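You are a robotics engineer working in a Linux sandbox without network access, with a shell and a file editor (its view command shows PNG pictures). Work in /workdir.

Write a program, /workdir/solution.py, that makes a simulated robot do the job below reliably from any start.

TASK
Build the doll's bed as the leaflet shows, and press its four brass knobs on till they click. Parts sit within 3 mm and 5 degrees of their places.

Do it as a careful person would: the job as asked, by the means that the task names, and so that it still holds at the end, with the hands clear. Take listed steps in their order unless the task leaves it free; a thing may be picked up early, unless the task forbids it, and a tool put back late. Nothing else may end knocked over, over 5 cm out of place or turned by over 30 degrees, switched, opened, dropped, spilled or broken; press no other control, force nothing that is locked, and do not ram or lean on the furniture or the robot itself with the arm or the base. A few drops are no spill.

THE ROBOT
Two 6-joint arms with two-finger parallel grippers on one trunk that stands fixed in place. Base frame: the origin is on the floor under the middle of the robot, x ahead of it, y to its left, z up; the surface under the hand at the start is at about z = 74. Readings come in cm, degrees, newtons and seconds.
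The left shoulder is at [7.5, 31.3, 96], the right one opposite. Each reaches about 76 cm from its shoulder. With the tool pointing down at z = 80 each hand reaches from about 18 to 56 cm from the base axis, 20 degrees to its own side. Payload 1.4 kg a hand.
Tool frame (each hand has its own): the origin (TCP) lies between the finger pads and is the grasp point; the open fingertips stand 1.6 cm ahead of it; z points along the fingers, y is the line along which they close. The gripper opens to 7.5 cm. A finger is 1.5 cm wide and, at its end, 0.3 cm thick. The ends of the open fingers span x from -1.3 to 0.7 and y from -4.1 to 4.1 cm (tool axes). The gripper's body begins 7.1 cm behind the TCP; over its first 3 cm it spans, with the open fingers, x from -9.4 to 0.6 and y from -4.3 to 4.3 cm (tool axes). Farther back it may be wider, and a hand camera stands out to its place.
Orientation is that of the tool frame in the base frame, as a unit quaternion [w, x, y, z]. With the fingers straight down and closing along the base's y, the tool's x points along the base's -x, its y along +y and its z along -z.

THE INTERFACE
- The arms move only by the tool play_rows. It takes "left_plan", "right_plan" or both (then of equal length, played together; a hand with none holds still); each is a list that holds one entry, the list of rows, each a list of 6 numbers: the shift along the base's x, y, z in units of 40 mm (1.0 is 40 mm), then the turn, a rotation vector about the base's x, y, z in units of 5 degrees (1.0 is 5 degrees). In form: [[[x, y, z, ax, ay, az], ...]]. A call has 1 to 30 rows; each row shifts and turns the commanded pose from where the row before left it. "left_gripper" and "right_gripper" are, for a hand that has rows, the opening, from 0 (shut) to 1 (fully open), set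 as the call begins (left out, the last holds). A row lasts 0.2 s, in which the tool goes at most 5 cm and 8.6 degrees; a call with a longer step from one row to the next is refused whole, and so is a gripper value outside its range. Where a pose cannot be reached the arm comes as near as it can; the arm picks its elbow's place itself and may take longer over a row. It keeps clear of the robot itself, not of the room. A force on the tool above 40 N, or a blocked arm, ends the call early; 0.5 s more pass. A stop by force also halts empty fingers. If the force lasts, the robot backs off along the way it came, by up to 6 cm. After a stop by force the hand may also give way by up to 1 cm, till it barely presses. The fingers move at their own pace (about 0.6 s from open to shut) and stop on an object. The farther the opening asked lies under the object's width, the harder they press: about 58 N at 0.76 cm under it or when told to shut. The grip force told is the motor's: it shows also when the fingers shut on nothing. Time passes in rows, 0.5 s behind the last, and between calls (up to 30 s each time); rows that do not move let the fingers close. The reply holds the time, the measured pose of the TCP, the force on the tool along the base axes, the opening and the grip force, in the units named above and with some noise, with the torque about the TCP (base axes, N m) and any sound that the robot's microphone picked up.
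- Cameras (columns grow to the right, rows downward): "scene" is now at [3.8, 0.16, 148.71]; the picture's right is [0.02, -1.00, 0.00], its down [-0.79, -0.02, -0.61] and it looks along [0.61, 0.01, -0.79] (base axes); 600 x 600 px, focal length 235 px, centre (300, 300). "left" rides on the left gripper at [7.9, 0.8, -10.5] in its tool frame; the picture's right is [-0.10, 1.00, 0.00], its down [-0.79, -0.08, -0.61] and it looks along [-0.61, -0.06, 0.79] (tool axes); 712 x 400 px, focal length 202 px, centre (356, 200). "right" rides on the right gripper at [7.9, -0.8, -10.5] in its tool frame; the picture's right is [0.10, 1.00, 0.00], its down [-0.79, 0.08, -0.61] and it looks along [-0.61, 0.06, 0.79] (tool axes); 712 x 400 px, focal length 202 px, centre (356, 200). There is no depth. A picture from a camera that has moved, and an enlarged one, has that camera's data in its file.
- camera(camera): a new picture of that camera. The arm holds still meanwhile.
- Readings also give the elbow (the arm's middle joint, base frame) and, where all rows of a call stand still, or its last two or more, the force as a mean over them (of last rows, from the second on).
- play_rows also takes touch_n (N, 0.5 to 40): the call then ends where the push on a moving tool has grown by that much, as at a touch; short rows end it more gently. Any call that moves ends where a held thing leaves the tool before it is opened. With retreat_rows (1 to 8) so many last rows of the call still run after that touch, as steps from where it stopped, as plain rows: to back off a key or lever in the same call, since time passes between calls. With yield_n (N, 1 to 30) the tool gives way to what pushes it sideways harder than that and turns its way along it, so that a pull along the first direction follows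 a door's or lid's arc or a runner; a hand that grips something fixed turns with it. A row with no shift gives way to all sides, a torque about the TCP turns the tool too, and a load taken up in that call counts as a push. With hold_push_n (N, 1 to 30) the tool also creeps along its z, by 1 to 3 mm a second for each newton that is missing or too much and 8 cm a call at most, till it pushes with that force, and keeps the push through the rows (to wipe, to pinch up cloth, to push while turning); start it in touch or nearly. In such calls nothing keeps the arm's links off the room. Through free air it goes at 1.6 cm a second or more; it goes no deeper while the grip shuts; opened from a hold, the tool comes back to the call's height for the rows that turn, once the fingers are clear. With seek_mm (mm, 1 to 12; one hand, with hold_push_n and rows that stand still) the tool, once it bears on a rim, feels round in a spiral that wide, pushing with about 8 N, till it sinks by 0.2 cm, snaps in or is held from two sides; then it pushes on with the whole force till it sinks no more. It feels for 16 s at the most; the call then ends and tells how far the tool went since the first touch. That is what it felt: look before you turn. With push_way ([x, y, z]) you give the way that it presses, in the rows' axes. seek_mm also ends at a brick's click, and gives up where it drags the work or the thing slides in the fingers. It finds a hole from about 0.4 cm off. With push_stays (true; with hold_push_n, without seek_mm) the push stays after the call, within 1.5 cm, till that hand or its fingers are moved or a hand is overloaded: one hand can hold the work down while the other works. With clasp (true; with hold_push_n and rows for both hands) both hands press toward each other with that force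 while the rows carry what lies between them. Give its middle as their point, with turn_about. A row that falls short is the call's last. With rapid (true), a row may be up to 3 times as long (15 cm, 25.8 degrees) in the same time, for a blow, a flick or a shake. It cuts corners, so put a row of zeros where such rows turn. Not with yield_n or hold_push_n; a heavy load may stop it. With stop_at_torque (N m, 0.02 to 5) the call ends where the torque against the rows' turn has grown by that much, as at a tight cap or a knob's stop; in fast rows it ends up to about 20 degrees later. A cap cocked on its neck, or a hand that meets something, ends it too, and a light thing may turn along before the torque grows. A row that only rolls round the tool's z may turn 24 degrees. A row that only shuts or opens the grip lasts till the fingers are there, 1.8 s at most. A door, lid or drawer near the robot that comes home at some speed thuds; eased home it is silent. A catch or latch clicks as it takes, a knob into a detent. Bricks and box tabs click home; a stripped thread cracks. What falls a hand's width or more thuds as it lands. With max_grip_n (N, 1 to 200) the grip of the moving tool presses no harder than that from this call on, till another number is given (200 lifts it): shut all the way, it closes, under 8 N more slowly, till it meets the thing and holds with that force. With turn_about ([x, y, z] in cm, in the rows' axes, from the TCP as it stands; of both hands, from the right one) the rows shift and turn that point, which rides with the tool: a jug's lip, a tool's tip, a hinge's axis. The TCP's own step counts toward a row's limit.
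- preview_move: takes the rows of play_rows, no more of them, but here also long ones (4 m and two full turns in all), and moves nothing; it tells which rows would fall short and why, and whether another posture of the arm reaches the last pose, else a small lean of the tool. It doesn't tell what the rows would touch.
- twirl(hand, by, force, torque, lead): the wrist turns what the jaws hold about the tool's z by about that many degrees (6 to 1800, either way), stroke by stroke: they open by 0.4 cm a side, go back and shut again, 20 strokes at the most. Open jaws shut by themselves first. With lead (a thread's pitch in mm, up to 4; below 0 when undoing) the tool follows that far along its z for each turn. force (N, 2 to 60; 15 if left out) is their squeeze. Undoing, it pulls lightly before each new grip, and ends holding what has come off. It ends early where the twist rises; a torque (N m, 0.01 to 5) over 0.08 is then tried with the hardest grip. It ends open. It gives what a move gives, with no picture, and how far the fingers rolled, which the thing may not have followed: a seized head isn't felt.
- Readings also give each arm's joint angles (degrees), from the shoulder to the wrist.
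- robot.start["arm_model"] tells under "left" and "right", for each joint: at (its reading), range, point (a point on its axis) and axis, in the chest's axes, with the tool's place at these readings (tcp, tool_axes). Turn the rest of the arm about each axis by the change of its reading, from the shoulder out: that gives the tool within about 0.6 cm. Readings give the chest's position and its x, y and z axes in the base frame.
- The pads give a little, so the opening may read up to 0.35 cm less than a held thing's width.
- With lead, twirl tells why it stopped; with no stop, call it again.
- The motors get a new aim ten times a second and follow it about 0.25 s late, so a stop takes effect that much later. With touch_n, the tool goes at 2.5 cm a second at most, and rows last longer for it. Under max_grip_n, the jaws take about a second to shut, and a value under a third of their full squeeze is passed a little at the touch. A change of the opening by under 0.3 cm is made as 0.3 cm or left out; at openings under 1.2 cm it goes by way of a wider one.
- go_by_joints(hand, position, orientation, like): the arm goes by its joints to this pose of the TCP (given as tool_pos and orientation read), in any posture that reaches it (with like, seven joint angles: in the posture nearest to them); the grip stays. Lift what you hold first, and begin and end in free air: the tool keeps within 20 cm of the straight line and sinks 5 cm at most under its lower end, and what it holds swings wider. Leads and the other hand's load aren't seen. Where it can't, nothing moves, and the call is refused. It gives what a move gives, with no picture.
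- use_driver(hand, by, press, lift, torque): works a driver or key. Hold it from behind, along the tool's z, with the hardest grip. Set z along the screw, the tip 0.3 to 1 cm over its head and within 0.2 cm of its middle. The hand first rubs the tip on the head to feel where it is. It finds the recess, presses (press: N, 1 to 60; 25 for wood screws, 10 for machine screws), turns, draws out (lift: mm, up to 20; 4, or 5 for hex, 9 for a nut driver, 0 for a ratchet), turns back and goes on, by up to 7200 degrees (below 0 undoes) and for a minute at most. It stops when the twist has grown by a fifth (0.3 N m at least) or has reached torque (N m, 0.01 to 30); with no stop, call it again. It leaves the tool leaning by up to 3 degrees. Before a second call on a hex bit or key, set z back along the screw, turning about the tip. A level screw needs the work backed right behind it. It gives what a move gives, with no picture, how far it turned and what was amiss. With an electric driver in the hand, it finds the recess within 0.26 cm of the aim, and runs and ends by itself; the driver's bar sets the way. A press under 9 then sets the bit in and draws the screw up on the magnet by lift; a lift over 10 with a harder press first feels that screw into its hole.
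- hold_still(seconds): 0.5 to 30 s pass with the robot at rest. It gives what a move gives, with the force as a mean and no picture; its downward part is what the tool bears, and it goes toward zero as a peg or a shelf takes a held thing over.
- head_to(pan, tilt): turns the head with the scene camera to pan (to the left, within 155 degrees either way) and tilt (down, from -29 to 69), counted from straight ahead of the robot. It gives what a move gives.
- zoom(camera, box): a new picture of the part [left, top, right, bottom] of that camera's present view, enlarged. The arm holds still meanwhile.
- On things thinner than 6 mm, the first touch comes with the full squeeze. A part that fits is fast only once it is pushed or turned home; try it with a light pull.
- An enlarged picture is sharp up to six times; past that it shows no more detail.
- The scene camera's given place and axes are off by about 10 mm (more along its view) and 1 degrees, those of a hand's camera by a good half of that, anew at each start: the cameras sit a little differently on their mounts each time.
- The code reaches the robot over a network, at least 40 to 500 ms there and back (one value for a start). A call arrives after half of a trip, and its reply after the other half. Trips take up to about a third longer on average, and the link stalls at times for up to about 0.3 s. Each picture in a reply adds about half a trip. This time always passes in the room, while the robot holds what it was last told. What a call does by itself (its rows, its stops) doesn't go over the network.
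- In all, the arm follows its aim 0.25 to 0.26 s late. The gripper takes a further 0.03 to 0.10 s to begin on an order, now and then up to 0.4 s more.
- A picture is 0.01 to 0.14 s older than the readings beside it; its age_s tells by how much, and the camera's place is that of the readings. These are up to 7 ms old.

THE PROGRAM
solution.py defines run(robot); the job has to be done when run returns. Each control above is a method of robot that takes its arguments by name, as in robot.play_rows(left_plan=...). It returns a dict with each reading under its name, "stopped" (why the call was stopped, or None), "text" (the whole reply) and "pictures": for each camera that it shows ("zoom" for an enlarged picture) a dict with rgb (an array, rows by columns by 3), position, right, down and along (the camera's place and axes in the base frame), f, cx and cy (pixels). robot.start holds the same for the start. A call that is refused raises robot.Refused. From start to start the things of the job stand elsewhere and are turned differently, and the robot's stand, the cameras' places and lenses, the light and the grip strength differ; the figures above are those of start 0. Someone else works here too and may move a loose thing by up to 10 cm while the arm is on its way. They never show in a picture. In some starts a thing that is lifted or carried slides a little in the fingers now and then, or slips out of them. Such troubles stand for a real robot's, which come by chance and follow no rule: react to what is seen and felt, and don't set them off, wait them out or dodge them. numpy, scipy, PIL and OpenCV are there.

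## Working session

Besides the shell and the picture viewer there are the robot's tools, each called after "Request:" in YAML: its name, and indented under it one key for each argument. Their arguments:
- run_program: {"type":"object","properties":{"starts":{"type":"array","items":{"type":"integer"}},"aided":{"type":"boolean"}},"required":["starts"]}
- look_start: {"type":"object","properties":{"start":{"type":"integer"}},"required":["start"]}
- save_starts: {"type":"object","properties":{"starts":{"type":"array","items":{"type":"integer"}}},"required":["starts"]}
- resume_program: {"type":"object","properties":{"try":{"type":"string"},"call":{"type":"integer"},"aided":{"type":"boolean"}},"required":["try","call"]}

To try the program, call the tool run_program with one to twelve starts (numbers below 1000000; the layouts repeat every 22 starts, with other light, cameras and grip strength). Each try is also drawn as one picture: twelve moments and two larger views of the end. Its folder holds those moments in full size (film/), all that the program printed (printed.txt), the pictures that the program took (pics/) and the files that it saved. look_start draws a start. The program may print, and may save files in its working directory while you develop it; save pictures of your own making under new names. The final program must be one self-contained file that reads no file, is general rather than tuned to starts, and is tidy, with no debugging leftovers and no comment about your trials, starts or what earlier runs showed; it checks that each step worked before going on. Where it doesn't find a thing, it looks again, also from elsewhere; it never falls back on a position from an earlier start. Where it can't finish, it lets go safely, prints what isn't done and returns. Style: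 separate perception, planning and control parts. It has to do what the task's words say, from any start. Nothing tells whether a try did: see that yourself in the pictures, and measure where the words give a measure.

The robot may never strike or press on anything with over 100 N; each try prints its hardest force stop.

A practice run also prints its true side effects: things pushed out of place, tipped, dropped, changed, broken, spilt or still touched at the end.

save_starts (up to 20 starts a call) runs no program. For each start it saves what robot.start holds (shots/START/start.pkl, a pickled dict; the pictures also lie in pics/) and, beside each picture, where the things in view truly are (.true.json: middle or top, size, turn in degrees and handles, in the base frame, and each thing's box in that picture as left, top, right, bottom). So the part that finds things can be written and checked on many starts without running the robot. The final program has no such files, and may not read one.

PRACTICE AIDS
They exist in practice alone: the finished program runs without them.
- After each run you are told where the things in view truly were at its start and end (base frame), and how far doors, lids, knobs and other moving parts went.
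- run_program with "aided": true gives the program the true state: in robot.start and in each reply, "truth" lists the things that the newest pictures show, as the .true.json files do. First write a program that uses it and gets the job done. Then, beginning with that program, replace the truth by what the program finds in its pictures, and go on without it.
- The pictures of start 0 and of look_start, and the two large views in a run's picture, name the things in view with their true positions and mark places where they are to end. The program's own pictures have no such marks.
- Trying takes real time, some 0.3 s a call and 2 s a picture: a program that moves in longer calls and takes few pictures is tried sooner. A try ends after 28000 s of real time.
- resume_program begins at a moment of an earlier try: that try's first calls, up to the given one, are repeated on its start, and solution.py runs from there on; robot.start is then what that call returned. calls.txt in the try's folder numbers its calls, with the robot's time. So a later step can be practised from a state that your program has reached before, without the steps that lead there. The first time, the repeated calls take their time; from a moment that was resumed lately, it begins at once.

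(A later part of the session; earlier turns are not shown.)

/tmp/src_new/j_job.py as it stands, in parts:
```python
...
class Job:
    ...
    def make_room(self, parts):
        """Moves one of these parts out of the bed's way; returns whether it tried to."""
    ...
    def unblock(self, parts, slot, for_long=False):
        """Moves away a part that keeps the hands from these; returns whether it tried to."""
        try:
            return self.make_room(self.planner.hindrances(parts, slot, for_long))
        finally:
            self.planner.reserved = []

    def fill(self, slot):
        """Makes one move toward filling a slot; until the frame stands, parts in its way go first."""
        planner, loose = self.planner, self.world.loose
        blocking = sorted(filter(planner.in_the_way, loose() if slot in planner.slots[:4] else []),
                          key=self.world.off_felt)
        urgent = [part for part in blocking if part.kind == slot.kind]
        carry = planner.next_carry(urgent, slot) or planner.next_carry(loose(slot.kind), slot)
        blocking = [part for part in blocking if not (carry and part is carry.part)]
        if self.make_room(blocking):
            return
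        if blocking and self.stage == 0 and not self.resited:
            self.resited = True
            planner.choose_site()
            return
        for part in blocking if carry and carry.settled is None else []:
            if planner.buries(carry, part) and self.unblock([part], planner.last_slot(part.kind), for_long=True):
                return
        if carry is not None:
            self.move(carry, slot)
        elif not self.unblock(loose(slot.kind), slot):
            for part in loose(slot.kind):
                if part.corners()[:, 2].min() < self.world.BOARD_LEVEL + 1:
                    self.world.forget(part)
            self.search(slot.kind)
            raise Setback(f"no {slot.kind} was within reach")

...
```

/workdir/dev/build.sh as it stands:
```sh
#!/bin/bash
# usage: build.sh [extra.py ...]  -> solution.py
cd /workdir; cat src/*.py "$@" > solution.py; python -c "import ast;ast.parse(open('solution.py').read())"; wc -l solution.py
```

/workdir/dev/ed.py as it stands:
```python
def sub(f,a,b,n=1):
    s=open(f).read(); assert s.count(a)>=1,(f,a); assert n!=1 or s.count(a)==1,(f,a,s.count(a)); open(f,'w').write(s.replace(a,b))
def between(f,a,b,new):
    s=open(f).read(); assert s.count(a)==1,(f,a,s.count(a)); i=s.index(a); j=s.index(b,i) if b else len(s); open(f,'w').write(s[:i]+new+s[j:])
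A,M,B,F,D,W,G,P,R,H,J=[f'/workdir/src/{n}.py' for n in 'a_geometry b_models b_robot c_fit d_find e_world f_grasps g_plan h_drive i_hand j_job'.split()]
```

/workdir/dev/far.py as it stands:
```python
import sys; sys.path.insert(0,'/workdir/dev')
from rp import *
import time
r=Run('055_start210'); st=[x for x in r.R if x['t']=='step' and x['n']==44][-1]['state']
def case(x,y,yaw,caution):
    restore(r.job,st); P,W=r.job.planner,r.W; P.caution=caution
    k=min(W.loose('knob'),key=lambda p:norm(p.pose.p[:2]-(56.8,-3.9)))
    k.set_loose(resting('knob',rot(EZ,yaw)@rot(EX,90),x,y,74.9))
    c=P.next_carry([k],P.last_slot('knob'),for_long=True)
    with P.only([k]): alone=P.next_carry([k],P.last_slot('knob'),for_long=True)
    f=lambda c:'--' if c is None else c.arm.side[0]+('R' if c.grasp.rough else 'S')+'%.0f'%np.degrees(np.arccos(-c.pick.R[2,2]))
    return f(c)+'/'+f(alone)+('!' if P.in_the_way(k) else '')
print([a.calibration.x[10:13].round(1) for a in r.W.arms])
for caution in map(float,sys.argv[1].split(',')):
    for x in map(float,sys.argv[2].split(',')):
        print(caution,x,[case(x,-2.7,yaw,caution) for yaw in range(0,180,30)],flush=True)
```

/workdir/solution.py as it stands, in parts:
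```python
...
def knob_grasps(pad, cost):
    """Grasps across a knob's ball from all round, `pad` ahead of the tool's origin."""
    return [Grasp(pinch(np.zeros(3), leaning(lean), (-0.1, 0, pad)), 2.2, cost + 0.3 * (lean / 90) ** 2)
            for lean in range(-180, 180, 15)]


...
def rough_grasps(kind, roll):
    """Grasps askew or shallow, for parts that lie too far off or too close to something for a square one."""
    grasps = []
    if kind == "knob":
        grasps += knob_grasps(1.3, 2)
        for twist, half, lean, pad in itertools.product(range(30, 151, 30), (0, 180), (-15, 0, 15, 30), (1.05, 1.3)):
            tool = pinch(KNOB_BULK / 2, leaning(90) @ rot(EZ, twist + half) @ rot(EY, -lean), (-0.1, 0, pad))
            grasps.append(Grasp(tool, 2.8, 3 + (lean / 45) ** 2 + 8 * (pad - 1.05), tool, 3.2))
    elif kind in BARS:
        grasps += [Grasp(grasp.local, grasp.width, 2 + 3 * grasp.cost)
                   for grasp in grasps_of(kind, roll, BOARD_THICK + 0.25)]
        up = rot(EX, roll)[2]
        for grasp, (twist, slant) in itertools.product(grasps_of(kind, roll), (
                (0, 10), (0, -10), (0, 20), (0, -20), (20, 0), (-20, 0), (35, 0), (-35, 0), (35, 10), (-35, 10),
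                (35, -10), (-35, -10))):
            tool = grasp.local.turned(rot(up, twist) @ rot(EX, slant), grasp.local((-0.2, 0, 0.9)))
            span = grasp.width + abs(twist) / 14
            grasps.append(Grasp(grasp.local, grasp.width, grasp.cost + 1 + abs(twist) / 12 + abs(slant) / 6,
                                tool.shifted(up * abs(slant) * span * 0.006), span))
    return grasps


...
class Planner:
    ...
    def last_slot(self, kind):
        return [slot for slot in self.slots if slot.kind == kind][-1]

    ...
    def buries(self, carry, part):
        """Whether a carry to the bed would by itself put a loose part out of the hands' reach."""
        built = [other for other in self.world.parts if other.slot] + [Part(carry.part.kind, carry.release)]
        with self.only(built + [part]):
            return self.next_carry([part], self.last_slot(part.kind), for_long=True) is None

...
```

```bash
cd /workdir; sed -n 95,150p src/j_job.py; sed -n 212,262p src/j_job.py; grep -n "def buries" -A22 src/g_plan.py; grep -n "def only" -B2 -A14 src/g_plan.py; grep -n "def knob_grasps" -A16 src/f_grasps.py
```

```text
            for slot, leeway in zip(ends, ((3.0, 6), (1.0, 4))):
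                if slot.part and np.any(np.greater(slot.gap_to(slot.part.pose), leeway)):
                    slot.vacate()

    def check(self, part, slot, arm):
        """Looks whether a part that was let go sits in its slot; if it seems not to, again from the side."""
        expected = part.pose
        if not (self.world.confirm(part, slot, arm) or slot.guides(part.pose)):
            seen = part.pose
            self.hands[arm].face(slot)
            part.place(expected)
            if not (self.world.confirm(part, slot, arm) or slot.guides(part.pose)):
                part.place(seen)
                raise Setback(f"the {slot.name} isn't in its place")

    def move(self, carry, slot):
        """Takes a part to a free place, or to its slot while the other hand's camera watches.

        Returns False if the move has to be planned anew.
        """
        hand = self.hand(carry.arm)
        if not hand.take(carry):
            return False
        if carry.settled is not None:
            hand.set_down(carry)
            return True
        hand.bring(carry.release, slot.hover)
        if slot.kind != "tall end":
            self.watch(slot, hand)
        if any(support.part is None for support in slot.supports):
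            raise Setback(f"what bears the {slot.name} has moved")
        if not any(hand.seat(slot) for _ in range(3)):
            raise Setback(f"the {slot.name} doesn't go in")
        self.check(carry.part, slot, carry.arm)
        return True

    def make_room(self, parts):
        """Moves one of these parts out of the bed's way; returns whether it tried to."""
        for part in parts:
            slot = self.planner.last_slot(part.kind)
            carry = self.clearings[part] < 6 and self.planner.next_carry([part], slot, for_long=True)
            if carry:
                if part.slot:
                    part.slot.vacate()
                self.clearings[part] += 1
                self.clearings[part] += 2 * self.move(carry, slot)
                return True
        return False

    def unblock(self, parts, slot, for_long=False):
        """Moves away a part that keeps the hands from these; returns whether it tried to."""
        try:
            return self.make_room(self.planner.hindrances(parts, slot, for_long))
        finally:
            self.planner.reserved = []

        self.presses[knob] += 1
        self.world.study(carry.arm, knob.corners())

    def unclicked(self):
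        """The slots whose knob stands on its peg, but hasn't been heard to snap on."""
        return [slot for slot in self.planner.slots
                if slot.kind == "knob" and slot.part and slot.part not in self.clicked]

    def next_step(self):
        """The first thing that the bed still needs, as a method and a slot; or None."""
        slots = self.planner.slots
        empty = [slot for slot in slots if slot.part is None]
        for slot in self.unclicked():
            if self.presses[slot.part] < self.PRESSES:
                return self.press, slot
        if empty and self.riders(empty[0]):
            return self.shunt, empty[0]
        closer = self.CLOSER_SKEW.get(empty[0].kind if empty else None, self.SKEW)
        if slots[0].part and slots[1].part and abs(skew(slots[1])) > (
                closer if self.squarings[self.stage] < 2 else self.SKEW):
            return self.square, slots[1]
        return (self.fill, empty[0]) if empty else None

    def build(self):
        """Builds the bed in the leaflet's order, till it is done or a step has failed too often."""
        self.prepare()
        setbacks, tries, unsure = collections.Counter(), collections.Counter(), False
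        while unsure or self.next_step():
            stage = self.stage
            tries[stage] += 1
            if setbacks[stage] > self.SETBACKS or tries[stage] > self.TRIES:
                return
            self.planner.caution = 1.0 if setbacks[stage] < 3 else 0.5
            try:
                if unsure:
                    self.take_stock()
                else:
                    step, slot = self.next_step()
                    step(slot)
                unsure = False
            except (Setback, ValueError) as setback:
                print(f"Setback: {setback}.")
                setbacks[stage] += 1
                unsure = True

    def undone(self):
        """What the bed still lacks, in words."""
        slots = self.planner.slots
        if not slots:
            return ["nothing is built"]
        lacks = [f"the {slot.name} isn't in" for slot in slots if slot.part is None]
289:    def buries(self, carry, part):
290-        """Whether a carry to the bed would by itself put a loose part out of the hands' reach."""
291-        built = [other for other in self.world.parts if other.slot] + [Part(carry.part.kind, carry.release)]
292-        with self.only(built + [part]):
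293-            return self.next_carry([part], self.last_slot(part.kind), for_long=True) is None
294-
295-    def hindrances(self, parts, slot, for_long=False):
296-        """The movable parts that keep the hands from these; the room that the hands would take is reserved."""
297-        newest = [other.part for other in self.slots if other.part][-1:]
298-        others = [part for part in self.world.loose() + [part for part in newest if part.family == "end"]
299-                  if part not in parts and part.family != "panel"]
300-        with self.only([part for part in self.world.parts if part not in others]):
301-            carry = self.next_carry(parts, slot, for_long)
302-        if carry is None:
303-            return []
304-        tools = [carry.pick] if for_long else [carry.pick, carry.release @ carry.grasp.local]
305-        self.reserved = [Frame(tool, None, self.HAND_ROOM) for tool in tools]
306-        q, opening = carry.arm.calibration.solve(*stacked(tools)), carry.grasp.span + 2 * self.PLAY
307-        return [part for part in others if self.clearance(carry.arm, q, opening, [part], floor=False).min() < 0.5]
308-
309-    def in_the_way(self, part):
310-        """Whether a loose part lies in the bed's room, or couldn't be taken later, or might roll off the table."""
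311-        if part.kind == "knob" and self.world.board.pose.inv(part.pose.p)[0] < 1 - BOARD_HALF[0]:
53-
54-    @contextlib.contextmanager
55:    def only(self, parts):
56-        """Plans as if there were no other parts than these."""
57-        everything, self.world.parts = self.world.parts, parts
58-        yield
59-        self.world.parts = everything
60-
61-    def last_slot(self, kind):
62-        return [slot for slot in self.slots if slot.kind == kind][-1]
63-
64-    def ghosts(self, slots):
65-        """The parts that the bed still lacks, as bodies in their places."""
66-        return [Frame(slot.pose, None, SOLIDS[slot.kind]) for slot in slots if slot.part is None]
67-
68-    def _gaps(self, centres, radii, obstacles, floor):
69-        """Least distance of each set of balls from the obstacles and from what they stand on."""
38:def knob_grasps(pad, cost):
39-    """Grasps across a knob's ball from all round, `pad` ahead of the tool's origin."""
40-    return [Grasp(pinch(np.zeros(3), leaning(lean), (-0.1, 0, pad)), 2.2, cost + 0.3 * (lean / 90) ** 2)
41-            for lean in range(-180, 180, 15)]
42-
43-
44-def grasps_of(kind, roll=0, foot=None):
45-    """The grasps on a part; for slats and rails, those from the side that lies on top."""
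46-    solid, leans = SOLIDS[kind], (-30, -15, 0, 15, 30, 42)
47-    if kind in BARS:
48-        lying = Pose(R=rot(EX, roll))
49-        corners = lying(solid.corners)
50-        section = corners[:, 1].min(), corners[:, 1].max(), corners[:, 2].min()
51-        alongs = (0, -2, 2, -3.6, 3.6) if kind == "slat" else (0, -2.4, 2.4, -5, 5, -7.2, 7.2)
52-        foot = foot or (0.8 if np.ptp(corners[:, 2]) > 1.8 else 0.35)
53-        upright = bar_grasps(section, alongs, leans, foot, solid.high[0] / 2, (0, 180) if roll % 180 else (0,))
54-        return [Grasp(lying.inv @ grasp.local, grasp.width, grasp.cost) for grasp in upright]
```

```bash
cd /workdir; time timeout 100 python dev/far.py 1,0.4 65.2,66.5 
```

```text
[array([0., 0., 0.]), array([0., 0., 0.])]
1.0 65.2 ['--/--!', '--/rR45!', '--/--!', '--/--!', '--/rS45!', '--/--!']
1.0 66.5 ['--/--!', '--/--!', '--/--!', '--/--!', '--/--!', '--/--!']
0.4 65.2 ['rR45/rR45!', '--/rR45!', '--/lS45!', '--/--!', '--/rS45!', '--/lR45!']
0.4 66.5 ['--/--!', '--/rR45!', '--/--!', '--/--!', '--/rS45!', '--/--!']
real	0m6.719s
user	0m6.527s
sys	0m0.152s
```

```bash
cd /workdir; cp -r src bak/src_056; cp solution.py bak/solution_056.py; python - <<'E'
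import sys; sys.path.insert(0,'dev')
from ed import *
sub(J,'''        for part in blocking if carry and carry.settled is None else []:
            if planner.buries(carry, part) and self.unblock([part], planner.last_slot(part.kind), for_long=True):
                return
''','''        if carry and carry.settled is None and self.rescue(blocking, carry):
            return
''')
sub(J,'''    def fill(self, slot):
''','''    def rescue(self, parts, carry):
        """Gets at a part that a carry would shut in, at full stretch if need be; returns whether it tried to."""
        planner, usual = self.planner, self.planner.caution
        try:
            for caution, part in itertools.product((usual, self.BOLD), parts):
                planner.caution = caution
                if planner.buries(carry, part) and (
                        self.make_room([part]) or self.unblock([part], planner.last_slot(part.kind), for_long=True)):
                    return True
            return False
        finally:
            planner.caution = usual

    def fill(self, slot):
''')
sub(J,"1.0 if setbacks[stage] < 3 else 0.5","1.0 if setbacks[stage] < 3 else self.BOLD")
sub(G,"(0, 180), (-15, 0, 15, 30), (1.05, 1.3)):","(0, 180), leans, (1.05, 1.3)):")
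sub(G,'''        grasps += knob_grasps(1.3, 2)
''','''        grasps += knob_grasps(1.3, 2)
        leans = (-15, 0, 15, 30, 42)
''')
E
sed -n 1,30p src/j_job.py
```

```text
# ======================================================================================
# The job
# ======================================================================================

class Job:
    SETBACKS, TRIES, PRESSES = 7, 24, 7
    SKEW = 0.22
    CLOSER_SKEW = {"short panel": 0.1, None: 0.15}  # while the short end can still be lifted, and at the end

    def __init__(self, robot):
        link = Link(robot)
        self.world = World(link, [Drive(link, side) for side in ("left", "right")])
        self.planner = Planner(self.world)
        self.hands = {arm: Hand(self.world, self.planner, arm) for arm in self.world.arms}
        self.clearings, self.presses, self.squarings = (collections.Counter() for _ in range(3))
        self.clicked, self.resited = set(), False

    @property
    def stage(self):
        return sum(slot.part is not None for slot in self.planner.slots)

    def rest(self, but=None):
        for arm, hand in self.hands.items():
            if arm is not but:
                hand.rest()

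    def hand(self, arm):
        """One arm's hand, with the other arm out of its way."""
```

```bash
cd /workdir; python - <<'E'
import sys; sys.path.insert(0,'dev')
from ed import *
sub(J,'''    SKEW = 0.22
''','''    BOLD = 0.5  # the planner's caution where the usual one gets nowhere
    SKEW = 0.22
''')
E
bash dev/build.sh; grep -n "^import\|^from" solution.py; awk 'length>120' solution.py | head; (timeout 100 python dev/far.py 1,0.5 65.2,66.5,67.5 &  timeout 100 python dev/dry4.py 055_start210 44 56.8 -3.9 65.5 -2.7 0 60 90 150; wait)
```

```text
3333 solution.py
6:import collections
7:import contextlib
8:import functools
9:import itertools
11:import cv2
12:import numpy as np
13:from scipy import ndimage, optimize, sparse
14:from scipy.spatial import ConvexHull
15:from scipy.spatial.transform import Rotation
[array([0., 0., 0.]), array([0., 0., 0.])]
1.0 65.2 ['--/--!', '--/rR45!', '--/--!', '--/--!', '--/rS45!', '--/--!']
1.0 66.5 ['--/--!', '--/--!', '--/--!', '--/--!', '--/--!', '--/--!']
1.0 67.5 ['--/--!', '--/--!', '--/--!', '--/--!', '--/--!', '--/--!']
0.5 65.2 ['rR45/rR42!', '--/rR45!', '--/rR42!', '--/rR42!', '--/rS45!', '--/rR42!']
0.5 66.5 ['--/--!', '--/rR45!', '--/--!', '--/--!', '--/rS45!', '--/--!']
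0.5 67.5 ['--/--!', '--/--!', '--/--!', '--/--!', '--/--!', '--/--!']
(65.5, -2.7) 0.0 OK kk_R7~ te>L2 se>R1 rr_L5 rr_R4 *kk_R12~ rr>R1 rr>L3 13s
(65.5, -2.7) 60.0 OK kk_R7~ te>L2 se>R1 rr_L5 rr_R4 *kk_R12~ rr>R1 rr>L3 12s
(65.5, -2.7) 90.0 OK kk_R7~ te>L2 se>R1 rr_L5 rr_R4 *kk_R15~ rr>R1 rr>L3 12s
(65.5, -2.7) 150.0 OK kk_R7~ te>L2 se>R1 rr_L5 rr_R4 *kk_R14~ rr>R1 rr>L3 13s
```

Request:
run_program:
  starts: [232,233,234,235,236,237,238,239,240,241]
  aided: false

```text
start 232: the program ran to its end; ended at 1398 s after 874 calls; force stops 0; side effects: none; picture: runs/057_start232/film.png
truly, at the start (base frame, cm): short bed end middle [44.5, -13.7, 81.5], turned 103.0 degrees; side rail middle [52.5, 15.5, 76.4], turned 0.0 degrees; side rail middle [52.5, 20.2, 76.4], turned 0.0 degrees; bed slat middle [37.5, 38.0, 75.6], turned -69.0 degrees; bed slat middle [45.9, 5.5, 75.6], turned 85.0 degrees; bed slat middle [62.5, 40.3, 74.7], turned 0.0 degrees; bed slat middle [63.4, 30.8, 75.6], turned -9.0 degrees; bed slat middle [45.4, 29.6, 75.6], turned 103.0 degrees; tall heart panel middle [53.5, -41.0, 81.0], turned -90.0 degrees; short heart panel middle [53.5, -36.0, 78.5], turned -90.0 degrees; bed knob middle [57.6, -2.5, 76.0], turned -26.0 degrees; bed knob middle [57.0, -15.5, 76.0], turned -13.0 degrees; bed knob middle [36.2, -2.4, 76.0], turned -144.0 degrees; bed knob middle [39.9, -34.7, 76.0], turned -160.0 degrees; panel holder middle [53.5, -38.5, 76.3], turned -90.0 degrees
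truly, at the end (base frame, cm): short bed end middle [46.2, -20.3, 81.5], turned 91.0 degrees; side rail middle [40.3, -6.9, 80.9], turned -90.0 degrees; side rail middle [52.0, -6.8, 80.9], turned 90.0 degrees; bed slat middle [46.1, 2.7, 82.0], turned 0.0 degrees; bed slat middle [46.2, -2.1, 82.0], turned -179.0 degrees; bed slat middle [46.1, -6.9, 82.0], turned 1.0 degrees; bed slat middle [46.2, -11.7, 82.0], turned 1.0 degrees; bed slat middle [46.2, -16.5, 82.0], turned -180.0 degrees; tall heart panel middle [46.1, 6.6, 87.9], turned -89.0 degrees; short heart panel middle [46.2, -20.3, 85.4], turned -89.0 degrees; bed knob middle [37.6, 6.5, 92.8], turned -168.0 degrees; bed knob middle [37.7, -20.4, 88.8], turned 135.0 degrees; bed knob middle [54.7, -20.3, 88.8], turned -120.0 degrees; bed knob middle [54.6, 6.7, 92.8], turned -82.0 degrees
The bed is built and all four knobs have clicked.

start 233: the program ran to its end; ended at 1433 s after 882 calls; force stops 0; side effects: none; picture: runs/057_start233/film.png
truly, at the start (base frame, cm): short bed end middle [51.2, -20.1, 81.5], turned 78.0 degrees; side rail middle [47.5, 10.5, 76.4], turned 0.0 degrees; side rail middle [47.5, 15.2, 76.4], turned 0.0 degrees; bed slat middle [39.1, 23.6, 75.6], turned -132.0 degrees; bed slat middle [49.5, 31.7, 75.6], turned -78.0 degrees; bed slat middle [31.7, 1.7, 75.6], turned 72.0 degrees; bed slat middle [56.9, 19.9, 75.6], turned 172.0 degrees; bed slat middle [60.1, 32.5, 75.6], turned -94.0 degrees; tall heart panel middle [48.5, -46.0, 81.0], turned -90.0 degrees; short heart panel middle [48.5, -41.0, 78.5], turned -90.0 degrees; bed knob middle [31.2, -11.1, 76.0], turned 21.0 degrees; bed knob middle [53.7, -52.0, 76.0], turned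 86.0 degrees; bed knob middle [38.4, -22.5, 76.0], turned -120.0 degrees; bed knob middle [42.8, -12.2, 76.0], turned -151.0 degrees; panel holder middle [48.5, -43.5, 76.3], turned -90.0 degrees; tall bed end middle [56.0, 3.5, 83.5], turned -90.0 degrees
truly, at the end (base frame, cm): short bed end middle [41.2, -25.5, 81.5], turned 90.0 degrees; side rail middle [46.9, -12.0, 80.9], turned 90.0 degrees; side rail middle [35.3, -12.0, 80.9], turned -90.0 degrees; bed slat middle [41.0, -2.4, 82.0], turned -180.0 degrees; bed slat middle [41.1, -7.1, 82.0], turned 0.0 degrees; bed slat middle [41.2, -21.5, 82.0], turned 0.0 degrees; bed slat middle [41.1, -16.8, 82.0], turned -180.0 degrees; bed slat middle [41.1, -12.0, 82.0], turned -180.0 degrees; tall heart panel middle [41.1, 1.5, 87.9], turned -90.0 degrees; short heart panel middle [41.2, -25.4, 85.4], turned -90.0 degrees; bed knob middle [49.5, 1.6, 92.8], turned 168.0 degrees; bed knob middle [32.5, 1.5, 92.8], turned -134.0 degrees; bed knob middle [49.7, -25.5, 88.8], turned -129.0 degrees; bed knob middle [32.7, -25.4, 88.8], turned -49.0 degrees
The bed is built and all four knobs have clicked.

start 234: the program ran to its end; ended at 1337 s after 1045 calls; force stops 0; side effects: none; picture: runs/057_start234/film.png
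truly, at the start (base frame, cm): short bed end middle [53.4, -4.6, 81.5], turned -141.0 degrees; side rail middle [52.5, 30.5, 76.4], turned 0.0 degrees; side rail middle [52.5, 35.2, 76.4], turned 0.0 degrees; bed slat middle [40.5, 20.4, 75.6], turned -33.0 degrees; bed slat middle [43.7, 47.7, 75.6], turned -102.0 degrees; bed slat middle [49.9, 46.0, 75.6], turned -90.0 degrees; bed slat middle [55.1, 46.0, 75.6], turned -90.0 degrees; bed slat middle [67.1, 42.0, 75.6], turned 166.0 degrees; tall heart panel middle [53.5, -26.0, 81.0], turned -90.0 degrees; short heart panel middle [53.5, -21.0, 78.5], turned -90.0 degrees; bed knob middle [42.3, 0.8, 76.0], turned 167.0 degrees; bed knob middle [41.4, -9.2, 76.0], turned 110.0 degrees; bed knob middle [40.6, -20.8, 76.0], turned 176.0 degrees; panel holder middle [53.5, -23.5, 76.3], turned -90.0 degrees; green felt board middle [54.0, 10.0, 74.4], turned -90.0 degrees; tall bed end middle [61.0, 23.5, 83.5], turned -90.0 degrees
truly, at the end (base frame, cm): short bed end middle [46.0, -11.3, 81.5], turned -91.0 degrees; side rail middle [52.1, 2.1, 80.9], turned 89.0 degrees; side rail middle [40.4, 2.3, 80.9], turned -91.0 degrees; bed slat middle [46.4, 11.8, 82.0], turned -1.0 degrees; bed slat middle [46.0, -7.4, 82.0], turned 179.0 degrees; bed slat middle [46.3, 7.0, 82.0], turned 179.0 degrees; bed slat middle [46.1, -2.6, 82.0], turned 179.0 degrees; bed slat middle [46.3, 2.2, 82.0], turned 179.0 degrees; tall heart panel middle [46.6, 15.7, 87.9], turned -91.0 degrees; short heart panel middle [46.0, -11.2, 85.4], turned -91.0 degrees; bed knob middle [37.5, -11.1, 88.8], turned 19.0 degrees; bed knob middle [38.0, 15.8, 92.8], turned -144.0 degrees; bed knob middle [55.0, 15.6, 92.8], turned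 -170.0 degrees; bed knob middle [54.5, -11.5, 88.8], turned -145.0 degrees
Setback: the slat isn't where it was.
The bed is built and all four knobs have clicked.

start 235: the program ran to its end; ended at 1267 s after 881 calls; force stops 0; side effects: none; picture: runs/057_start235/film.png
truly, at the start (base frame, cm): short bed end middle [50.0, -31.5, 81.5], turned -90.0 degrees; side rail middle [47.5, 10.5, 76.4], turned 0.0 degrees; side rail middle [52.2, -12.6, 76.4], turned 2.0 degrees; bed slat middle [29.1, 15.7, 74.7], turned -90.0 degrees; bed slat middle [46.1, 33.2, 75.6], turned -159.0 degrees; bed slat middle [47.0, -1.9, 75.6], turned -176.0 degrees; bed slat middle [64.9, 27.5, 75.6], turned -108.0 degrees; bed slat middle [32.9, 32.4, 75.6], turned -114.0 degrees; tall heart panel middle [48.5, -46.0, 81.0], turned -90.0 degrees; short heart panel middle [48.5, -41.0, 78.5], turned -90.0 degrees; bed knob middle [46.6, -24.0, 76.0], turned -39.0 degrees; bed knob middle [38.0, -50.3, 76.0], turned -81.0 degrees; bed knob middle [45.7, -19.1, 76.0], turned 25.0 degrees; bed knob middle [38.7, -23.6, 76.0], turned -21.0 degrees; panel holder middle [48.5, -43.5, 76.3], turned -90.0 degrees; tall bed end middle [56.0, 3.5, 83.5], turned -90.0 degrees
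truly, at the end (base frame, cm): short bed end middle [41.0, -27.0, 81.5], turned -90.0 degrees; side rail middle [35.2, -13.5, 80.9], turned 90.0 degrees; side rail middle [46.8, -13.5, 80.9], turned 90.0 degrees; bed slat middle [41.1, -23.1, 82.0], turned 0.0 degrees; bed slat middle [40.9, -18.3, 82.0], turned 180.0 degrees; bed slat middle [41.0, -8.7, 82.0], turned -180.0 degrees; bed slat middle [41.0, -13.5, 82.0], turned -180.0 degrees; bed slat middle [41.0, -3.9, 82.0], turned -180.0 degrees; tall heart panel middle [40.9, 0.0, 87.9], turned -90.0 degrees; short heart panel middle [41.0, -27.0, 85.4], turned -90.0 degrees; bed knob middle [32.5, -27.0, 88.8], turned -105.0 degrees; bed knob middle [49.5, -27.0, 88.8], turned -135.0 degrees; bed knob middle [49.5, 0.1, 92.8], turned -135.0 degrees; bed knob middle [32.5, 0.0, 92.8], turned 144.0 degrees
The bed is built and all four knobs have clicked.

start 236: the program ran to its end; ended at 1147 s after 829 calls; force stops 0; side effects: none; picture: runs/057_start236/film.png
truly, at the start (base frame, cm): short bed end middle [39.5, -42.7, 81.5], turned 78.0 degrees; side rail middle [47.8, -13.3, 76.4], turned 174.0 degrees; side rail middle [47.5, 5.2, 76.4], turned 0.0 degrees; bed slat middle [34.3, 21.1, 75.6], turned 84.0 degrees; bed slat middle [39.7, 16.0, 75.6], turned -90.0 degrees; bed slat middle [44.9, 16.0, 75.6], turned -90.0 degrees; bed slat middle [61.5, 16.6, 75.6], turned 79.0 degrees; bed slat middle [55.3, 16.0, 75.6], turned -90.0 degrees; tall heart panel middle [48.5, -56.0, 81.0], turned -90.0 degrees; short heart panel middle [48.5, -51.0, 78.5], turned -90.0 degrees; bed knob middle [35.5, -5.4, 76.0], turned 178.0 degrees; bed knob middle [40.4, -34.4,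 76.0], turned 106.0 degrees; bed knob middle [38.8, -27.6, 76.0], turned -82.0 degrees; green felt board middle [49.0, -20.0, 74.4], turned -90.0 degrees; tall bed end middle [56.0, -6.5, 83.5], turned -90.0 degrees; panel holder middle [48.5, -53.5, 76.3], turned -90.0 degrees
truly, at the end (base frame, cm): short bed end middle [41.1, -29.4, 81.5], turned 89.0 degrees; side rail middle [47.0, -16.0, 80.9], turned -90.0 degrees; side rail middle [35.4, -15.9, 80.9], turned 90.0 degrees; bed slat middle [41.2, -6.3, 82.0], turned 180.0 degrees; bed slat middle [41.2, -25.5, 82.0], turned 179.0 degrees; bed slat middle [41.1, -11.1, 82.0], turned 0.0 degrees; bed slat middle [41.2, -15.9, 82.0], turned 180.0 degrees; bed slat middle [41.1, -20.7, 82.0], turned 180.0 degrees; tall heart panel middle [41.3, -2.4, 87.9], turned -90.0 degrees; short heart panel middle [41.1, -29.4, 85.4], turned -91.0 degrees; bed knob middle [49.6, -29.6, 88.8], turned -130.0 degrees; bed knob middle [49.7, -2.5, 92.8], turned -137.0 degrees; bed knob middle [32.7, -2.4, 92.8], turned -134.0 degrees; bed knob middle [32.6, -29.3, 88.8], turned -144.0 degrees
Setback: no knob was within reach.
The bed is built and all four knobs have clicked.

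start 237: the program ran to its end; ended at 1347 s after 814 calls; force stops 0; side effects: none; picture: runs/057_start237/film.png
truly, at the start (base frame, cm): short bed end middle [63.0, -15.6, 81.5], turned 73.0 degrees; side rail middle [52.5, 20.5, 76.4], turned 0.0 degrees; side rail middle [52.5, 25.2, 76.4], turned 0.0 degrees; bed slat middle [39.5, 36.0, 75.6], turned -90.0 degrees; bed slat middle [44.7, 36.0, 75.6], turned -90.0 degrees; bed slat middle [49.9, 36.0, 75.6], turned -90.0 degrees; bed slat middle [55.1, 36.0, 75.6], turned -90.0 degrees; bed slat middle [65.2, 37.6, 75.6], turned -132.0 degrees; tall heart panel middle [53.5, -36.0, 81.0], turned -90.0 degrees; short heart panel middle [53.5, -31.0, 78.5], turned -90.0 degrees; bed knob middle [42.4, -46.2, 75.1], turned 89.0 degrees; bed knob middle [48.0, -7.0, 76.0], turned 173.0 degrees; bed knob middle [41.5, -20.9, 76.0], turned 101.0 degrees; bed knob middle [48.7, -25.5, 76.0], turned 96.0 degrees; panel holder middle [53.5, -33.5, 76.3], turned -90.0 degrees; green felt board middle [54.0, 0.0, 74.4], turned -90.0 degrees
truly, at the end (base frame, cm): short bed end middle [46.0, -15.3, 81.5], turned 90.0 degrees; side rail middle [40.3, -1.8, 80.9], turned -90.0 degrees; side rail middle [51.8, -1.8, 80.9], turned 90.0 degrees; bed slat middle [46.1, 7.8, 82.0], turned 180.0 degrees; bed slat middle [46.0, -11.4, 82.0], turned 180.0 degrees; bed slat middle [46.1, 3.0, 82.0], turned 180.0 degrees; bed slat middle [46.1, -6.6, 82.0], turned 180.0 degrees; bed slat middle [46.0, -1.8, 82.0], turned 180.0 degrees; tall heart panel middle [46.2, 11.6, 87.9], turned -90.0 degrees; short heart panel middle [46.0, -15.3, 85.4], turned -90.0 degrees; bed knob middle [54.6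, 11.6, 92.8], turned -159.0 degrees; bed knob middle [54.5, -15.3, 88.8], turned -108.0 degrees; bed knob middle [37.6, 11.7, 92.8], turned 164.0 degrees; bed knob middle [37.5, -15.3, 88.8], turned 140.0 degrees
The bed is built and all four knobs have clicked.

start 238: the program ran to its end; ended at 1774 s after 1155 calls; force stops 0; side effects: none; picture: runs/057_start238/film.png
truly, at the start (base frame, cm): short bed end middle [57.0, -2.9, 81.5], turned -107.0 degrees; side rail middle [52.5, 25.5, 76.4], turned 0.0 degrees; side rail middle [52.5, 30.2, 76.4], turned 0.0 degrees; bed slat middle [39.9, 45.0, 75.6], turned 80.0 degrees; bed slat middle [44.7, 41.0, 75.6], turned -90.0 degrees; bed slat middle [54.0, 44.5, 75.6], turned -114.0 degrees; bed slat middle [46.4, 15.4, 75.6], turned -98.0 degrees; bed slat middle [63.6, 45.9, 75.6], turned -63.0 degrees; tall heart panel middle [53.5, -31.0, 81.0], turned -90.0 degrees; short heart panel middle [53.5, -26.0, 78.5], turned -90.0 degrees; bed knob middle [43.1, -41.1, 75.1], turned 113.0 degrees; bed knob middle [42.2, -12.4, 76.0], turned -107.0 degrees; bed knob middle [41.9, -21.5, 76.0], turned 9.0 degrees; bed knob middle [54.4, -17.7, 76.0], turned -144.0 degrees; tall bed end middle [61.0, 18.5, 83.5], turned -90.0 degrees; green felt board middle [54.0, 5.0, 74.4], turned -90.0 degrees
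truly, at the end (base frame, cm): short bed end middle [45.9, -10.2, 81.5], turned -91.0 degrees; side rail middle [40.4, 3.4, 80.9], turned -91.0 degrees; side rail middle [52.0, 3.2, 80.9], turned 89.0 degrees; bed slat middle [46.4, 12.9, 82.0], turned -1.0 degrees; bed slat middle [46.0, -6.3, 82.0], turned 179.0 degrees; bed slat middle [46.3, 8.1, 82.0], turned 179.0 degrees; bed slat middle [46.2, -1.5, 82.0], turned -1.0 degrees; bed slat middle [46.2, 3.4, 82.0], turned -1.0 degrees; tall heart panel middle [46.4, 16.8, 87.9], turned -91.0 degrees; short heart panel middle [45.9, -10.2, 85.4], turned -91.0 degrees; bed knob middle [54.9, 16.7, 92.8], turned -152.0 degrees; bed knob middle [37.9, 17.0, 92.8], turned -146.0 degrees; bed knob middle [54.4, -10.3, 88.8], turned -102.0 degrees; bed knob middle [37.4, -10.0, 88.8], turned -90.0 degrees
The bed is built and all four knobs have clicked.

start 239: the program ran to its end; ended at 1689 s after 1155 calls; force stops 0; side effects: none; picture: runs/057_start239/film.png
truly, at the start (base frame, cm): short bed end middle [58.6, -12.7, 81.5], turned -47.0 degrees; side rail middle [52.5, 25.5, 76.4], turned 0.0 degrees; side rail middle [69.8, 30.2, 76.4], turned -6.0 degrees; bed slat middle [35.3, 44.5, 75.4], turned -82.0 degrees; bed slat middle [44.7, 41.0, 75.6], turned -90.0 degrees; bed slat middle [48.7, 47.5, 75.6], turned 91.0 degrees; bed slat middle [55.1, 41.0, 75.6], turned -90.0 degrees; bed slat middle [67.4, 36.3, 75.6], turned 171.0 degrees; tall heart panel middle [53.5, -31.0, 81.0], turned -90.0 degrees; short heart panel middle [53.5, -26.0, 78.5], turned -90.0 degrees; bed knob middle [37.9, -2.5, 76.0], turned -101.0 degrees; bed knob middle [42.0, -16.6, 76.0],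 turned -120.0 degrees; bed knob middle [45.9, -1.4, 76.0], turned 41.0 degrees; bed knob middle [47.2, -40.7, 75.1], turned -94.0 degrees; panel holder middle [53.5, -28.5, 76.3], turned -90.0 degrees; green felt board middle [54.0, 5.0, 74.4], turned -90.0 degrees
truly, at the end (base frame, cm): short bed end middle [46.1, -13.3, 81.5], turned -90.0 degrees; side rail middle [52.0, 0.2, 80.9], turned 90.0 degrees; side rail middle [40.3, 0.3, 80.9], turned -90.0 degrees; bed slat middle [46.1, -4.6, 82.0], turned -180.0 degrees; bed slat middle [46.2, 9.8, 82.0], turned 180.0 degrees; bed slat middle [46.1, 5.1, 82.0], turned 0.0 degrees; bed slat middle [46.0, -9.4, 82.0], turned -180.0 degrees; bed slat middle [46.1, 0.2, 82.0], turned -180.0 degrees; tall heart panel middle [46.1, 13.6, 87.9], turned -90.0 degrees; short heart panel middle [46.1, -13.2, 85.4], turned -90.0 degrees; bed knob middle [54.7, 13.7, 92.8], turned -119.0 degrees; bed knob middle [54.6, -13.2, 88.8], turned -135.0 degrees; bed knob middle [37.7, 13.7, 92.8], turned -177.0 degrees; bed knob middle [37.6, -13.3, 88.8], turned 159.0 degrees
Setback: the tall panel doesn't go in.
The bed is built and all four knobs have clicked.

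start 240: the program ran to its end; ended at 1364 s after 926 calls; force stops 0; side effects: none; picture: runs/057_start240/film.png
truly, at the start (base frame, cm): short bed end middle [50.0, -21.5, 81.5], turned -90.0 degrees; side rail middle [47.5, 20.5, 76.4], turned 0.0 degrees; side rail middle [47.5, 25.2, 76.4], turned 0.0 degrees; bed slat middle [60.3, 29.6, 75.6], turned 171.0 degrees; bed slat middle [39.7, 36.0, 75.6], turned -90.0 degrees; bed slat middle [44.9, 36.0, 75.6], turned -90.0 degrees; bed slat middle [50.8, 41.1, 75.6], turned 98.0 degrees; bed slat middle [60.2, 39.8, 75.6], turned -134.0 degrees; tall heart panel middle [48.5, -36.0, 81.0], turned -90.0 degrees; short heart panel middle [48.5, -31.0, 78.5], turned -90.0 degrees; bed knob middle [37.5, -26.6, 76.0], turned 161.0 degrees; bed knob middle [49.3, -11.4, 76.0], turned -104.0 degrees; bed knob middle [39.3, -41.0, 76.0], turned 129.0 degrees; bed knob middle [45.3, -8.5, 76.0], turned 118.0 degrees; tall bed end middle [56.0, 13.5, 83.5], turned -90.0 degrees; green felt board middle [49.0, 0.0, 74.4], turned -90.0 degrees
truly, at the end (base frame, cm): short bed end middle [41.4, -16.8, 81.5], turned -90.0 degrees; side rail middle [35.5, -3.3, 80.9], turned -90.0 degrees; side rail middle [47.2, -3.3, 80.9], turned 90.0 degrees; bed slat middle [41.3, -8.1, 82.0], turned -180.0 degrees; bed slat middle [41.3, 6.3, 82.0], turned -180.0 degrees; bed slat middle [41.5, -12.9, 82.0], turned -180.0 degrees; bed slat middle [41.3, 1.5, 82.0], turned 0.0 degrees; bed slat middle [41.3, -3.3, 82.0], turned -180.0 degrees; tall heart panel middle [41.4, 10.1, 87.9], turned -90.0 degrees; short heart panel middle [41.4, -16.8, 85.4], turned -89.0 degrees; bed knob middle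 [32.9, -16.9, 88.8], turned -90.0 degrees; bed knob middle [49.8, 10.2, 92.8], turned -135.0 degrees; bed knob middle [49.9, -16.8, 88.8], turned -156.0 degrees; bed knob middle [32.8, 10.2, 92.8], turned -111.0 degrees
The bed is built and all four knobs have clicked.

start 241: the program ran to its end; ended at 1336 s after 1024 calls; force stops 0; side effects: none; picture: runs/057_start241/film.png
truly, at the start (base frame, cm): short bed end middle [54.3, -15.0, 81.5], turned -151.0 degrees; side rail middle [52.5, 20.5, 76.4], turned 0.0 degrees; side rail middle [52.5, 25.2, 76.4], turned 0.0 degrees; bed slat middle [39.5, 36.0, 75.6], turned -90.0 degrees; bed slat middle [44.3, 43.3, 75.6], turned -100.0 degrees; bed slat middle [49.9, 36.0, 75.6], turned -90.0 degrees; bed slat middle [64.2, 35.2, 75.6], turned 153.0 degrees; bed slat middle [42.1, 11.2, 75.6], turned 155.0 degrees; tall heart panel middle [53.5, -36.0, 81.0], turned -90.0 degrees; short heart panel middle [53.5, -31.0, 78.5], turned -90.0 degrees; bed knob middle [37.8, -11.6, 76.0], turned -164.0 degrees; bed knob middle [52.7, 4.0, 76.0], turned -104.0 degrees; bed knob middle [51.1, -43.4, 76.0], turned 91.0 degrees; bed knob middle [43.3, -14.6, 76.0], turned 18.0 degrees; green felt board middle [54.0, 0.0, 74.4], turned -90.0 degrees; panel holder middle [53.5, -33.5, 76.3], turned -90.0 degrees
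truly, at the end (base frame, cm): short bed end middle [46.1, -16.7, 81.5], turned -91.0 degrees; side rail middle [40.5, -3.1, 80.9], turned -91.0 degrees; side rail middle [52.1, -3.2, 80.9], turned 89.0 degrees; bed slat middle [46.3, 6.4, 82.0], turned 180.0 degrees; bed slat middle [46.3, -12.8, 82.0], turned 179.0 degrees; bed slat middle [46.4, 1.6, 82.0], turned 180.0 degrees; bed slat middle [46.3, -3.2, 82.0], turned 180.0 degrees; bed slat middle [46.2, -8.0, 82.0], turned 180.0 degrees; tall heart panel middle [46.4, 10.3, 87.9], turned -90.0 degrees; short heart panel middle [46.1, -16.6, 85.4], turned -91.0 degrees; bed knob middle [54.9, 10.2, 92.8], turned -76.0 degrees; bed knob middle [54.6, -16.8, 88.8], turned -155.0 degrees; bed knob middle [37.6, -16.6, 88.8], turned -124.0 degrees; bed knob middle [37.9, 10.4, 92.8], turned 140.0 degrees
Setback: something keeps the fingers from the slat.
The bed is built and all four knobs have clicked.
```

```bash
cd /workdir; cp solution.py bak/solution_057.py; cp -r src bak/src_057; head -c 900 dev/end052.txt; echo; cat dev/measure.py; ls runs/057_start232; for d in runs/057_*; do echo $d; cat $d/printed.txt | head -20; done
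```

```text
198|41.8,-16.6,81.5,91|35.7,-3.2,80.9,-89 47.3,-2.9,80.9,91|41.4,1.7,82,2 41.5,-7.9,82,-178 41.3,6.5,82,-179 41.6,-12.7,82,1 41.4,-3.1,82,-178|41.2,10.3,87.9,-89 41.8,-16.5,85.4,-89|32.8,10.2,92.8 49.8,10.6,92.8 50.3,-16.4,88.8 33.3,-16.8,88.8
199|46.1,-19.0,81.5,-90|40.3,-5.5,80.9,-90 51.9,-5.5,80.9,90|46.0,4.1,82,-180 46.1,-0.7,82,-180 46.1,-15.1,82,-180 46.1,-10.3,82,-180 46.1,-5.5,82,0|46.0,8.0,87.9,-90 46.2,-19.0,85.4,-90|54.6,-18.9,88.8 54.5,8.1,92.8 37.5,8.0,92.8 37.6,-19.0,88.8
200|46.5,-21.9,81.5,90|40.7,-8.5,80.9,-90 52.3,-8.4,80.9,90|46.5,1.2,82,-180 46.6,-8.4,82,-179 46.5,-18.0,82,0 46.4,-3.6,82,-179 46.6,-13.2,82,1|46.4,5.0,87.9,-90 46.6,-21.9,85.4,-89|37.9,5.0,92.8 38.0,-22.0,88.8 55.0,-21.8,88.8 54.9,5.1,92.8
201|46.1,-14.5,81.5,-90|40.4,-1.0,80.9,-90 52.0,-1.0,80.9,90|46.2,3.8,82,180 46.1,-10.6,82,0 46.2,8.6,82,180 46.1,-5.8,82,0 46.1,-1.0,82,0|46.4,12.4,87.9,-90 46.2,-14
"""measure.py FILE : offsets of the parts from their places, in the frame of the tall end (given by its two knobs)."""
import sys, numpy as np
for line in open(sys.argv[1]):
    name, *groups = line.strip().split('|')
    g = [np.array([[float(v) for v in p.split(',')] for p in grp.split()]) for grp in groups]
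    short, rails, slats, panels, knobs = g
    tall = knobs[knobs[:,2]>91]; tall = tall[np.argsort(tall[:,0])]
    o = tall.mean(0)[:2]; ex = tall[1,:2]-tall[0,:2]; ex/=np.linalg.norm(ex); ey=np.array([-ex[1],ex[0]])
    want = [[(0,-27,81.5)], [(s*5.8,-13.5,80.9) for s in(-1,1)], [(0,-13.5+k*4.8,82.0) for k in range(-2,3)],
            [(0,0,87.9),(0,-27,85.4)], [(s*8.55,y,z) for s in(-1,1) for y,z in((0,92.8),(-27,88.8))]]
    P,Q=[],[]
    for have,w in zip(g,want):
        loc=np.c_[(have[:,:2]-o)@ex,(have[:,:2]-o)@ey,have[:,2]]; w=np.array(w)
        k=np.linalg.norm(loc[:,None]-w,axis=2).argmin(1); assert len(set(k))==len(w)
        P+=list(loc); Q+=list(w[k])
    P,Q=np.array(P),np.array(Q); d=np.linalg.norm(P-Q,axis=1)
    a,b=P[:,:2]-P[:,:2].mean(0),Q[:,:2]-Q[:,:2].mean(0); u,_,vt=np.linalg.svd(a.T@b); best=np.linalg.norm(a@u@vt-b,axis=1)
    yaw=np.degrees(np.arctan2(ex[1],ex[0])); turn=max(np.abs((h[:,3]-yaw+45)%90-45).max() for h in g[:4])
    print(name,'worst mm vs tall end %.1f, vs best-fit bed %.1f, height %.1f, turn %.1f'%(10*d.max(),10*best.max(),10*np.abs(P-Q)[:,2].max(),turn))
calls.txt
film
film.png
pics
printed.txt
solution.py
runs/057_start232
The bed is built and all four knobs have clicked.
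runs/057_start233
The bed is built and all four knobs have clicked.
runs/057_start234
Setback: the slat isn't where it was.
The bed is built and all four knobs have clicked.
runs/057_start235
The bed is built and all four knobs have clicked.
runs/057_start236
Setback: no knob was within reach.
The bed is built and all four knobs have clicked.
runs/057_start237
The bed is built and all four knobs have clicked.
runs/057_start238
The bed is built and all four knobs have clicked.
runs/057_start239
Setback: the tall panel doesn't go in.
The bed is built and all four knobs have clicked.
runs/057_start240
The bed is built and all four knobs have clicked.
runs/057_start241
Setback: something keeps the fingers from the slat.
The bed is built and all four knobs have clicked.
```

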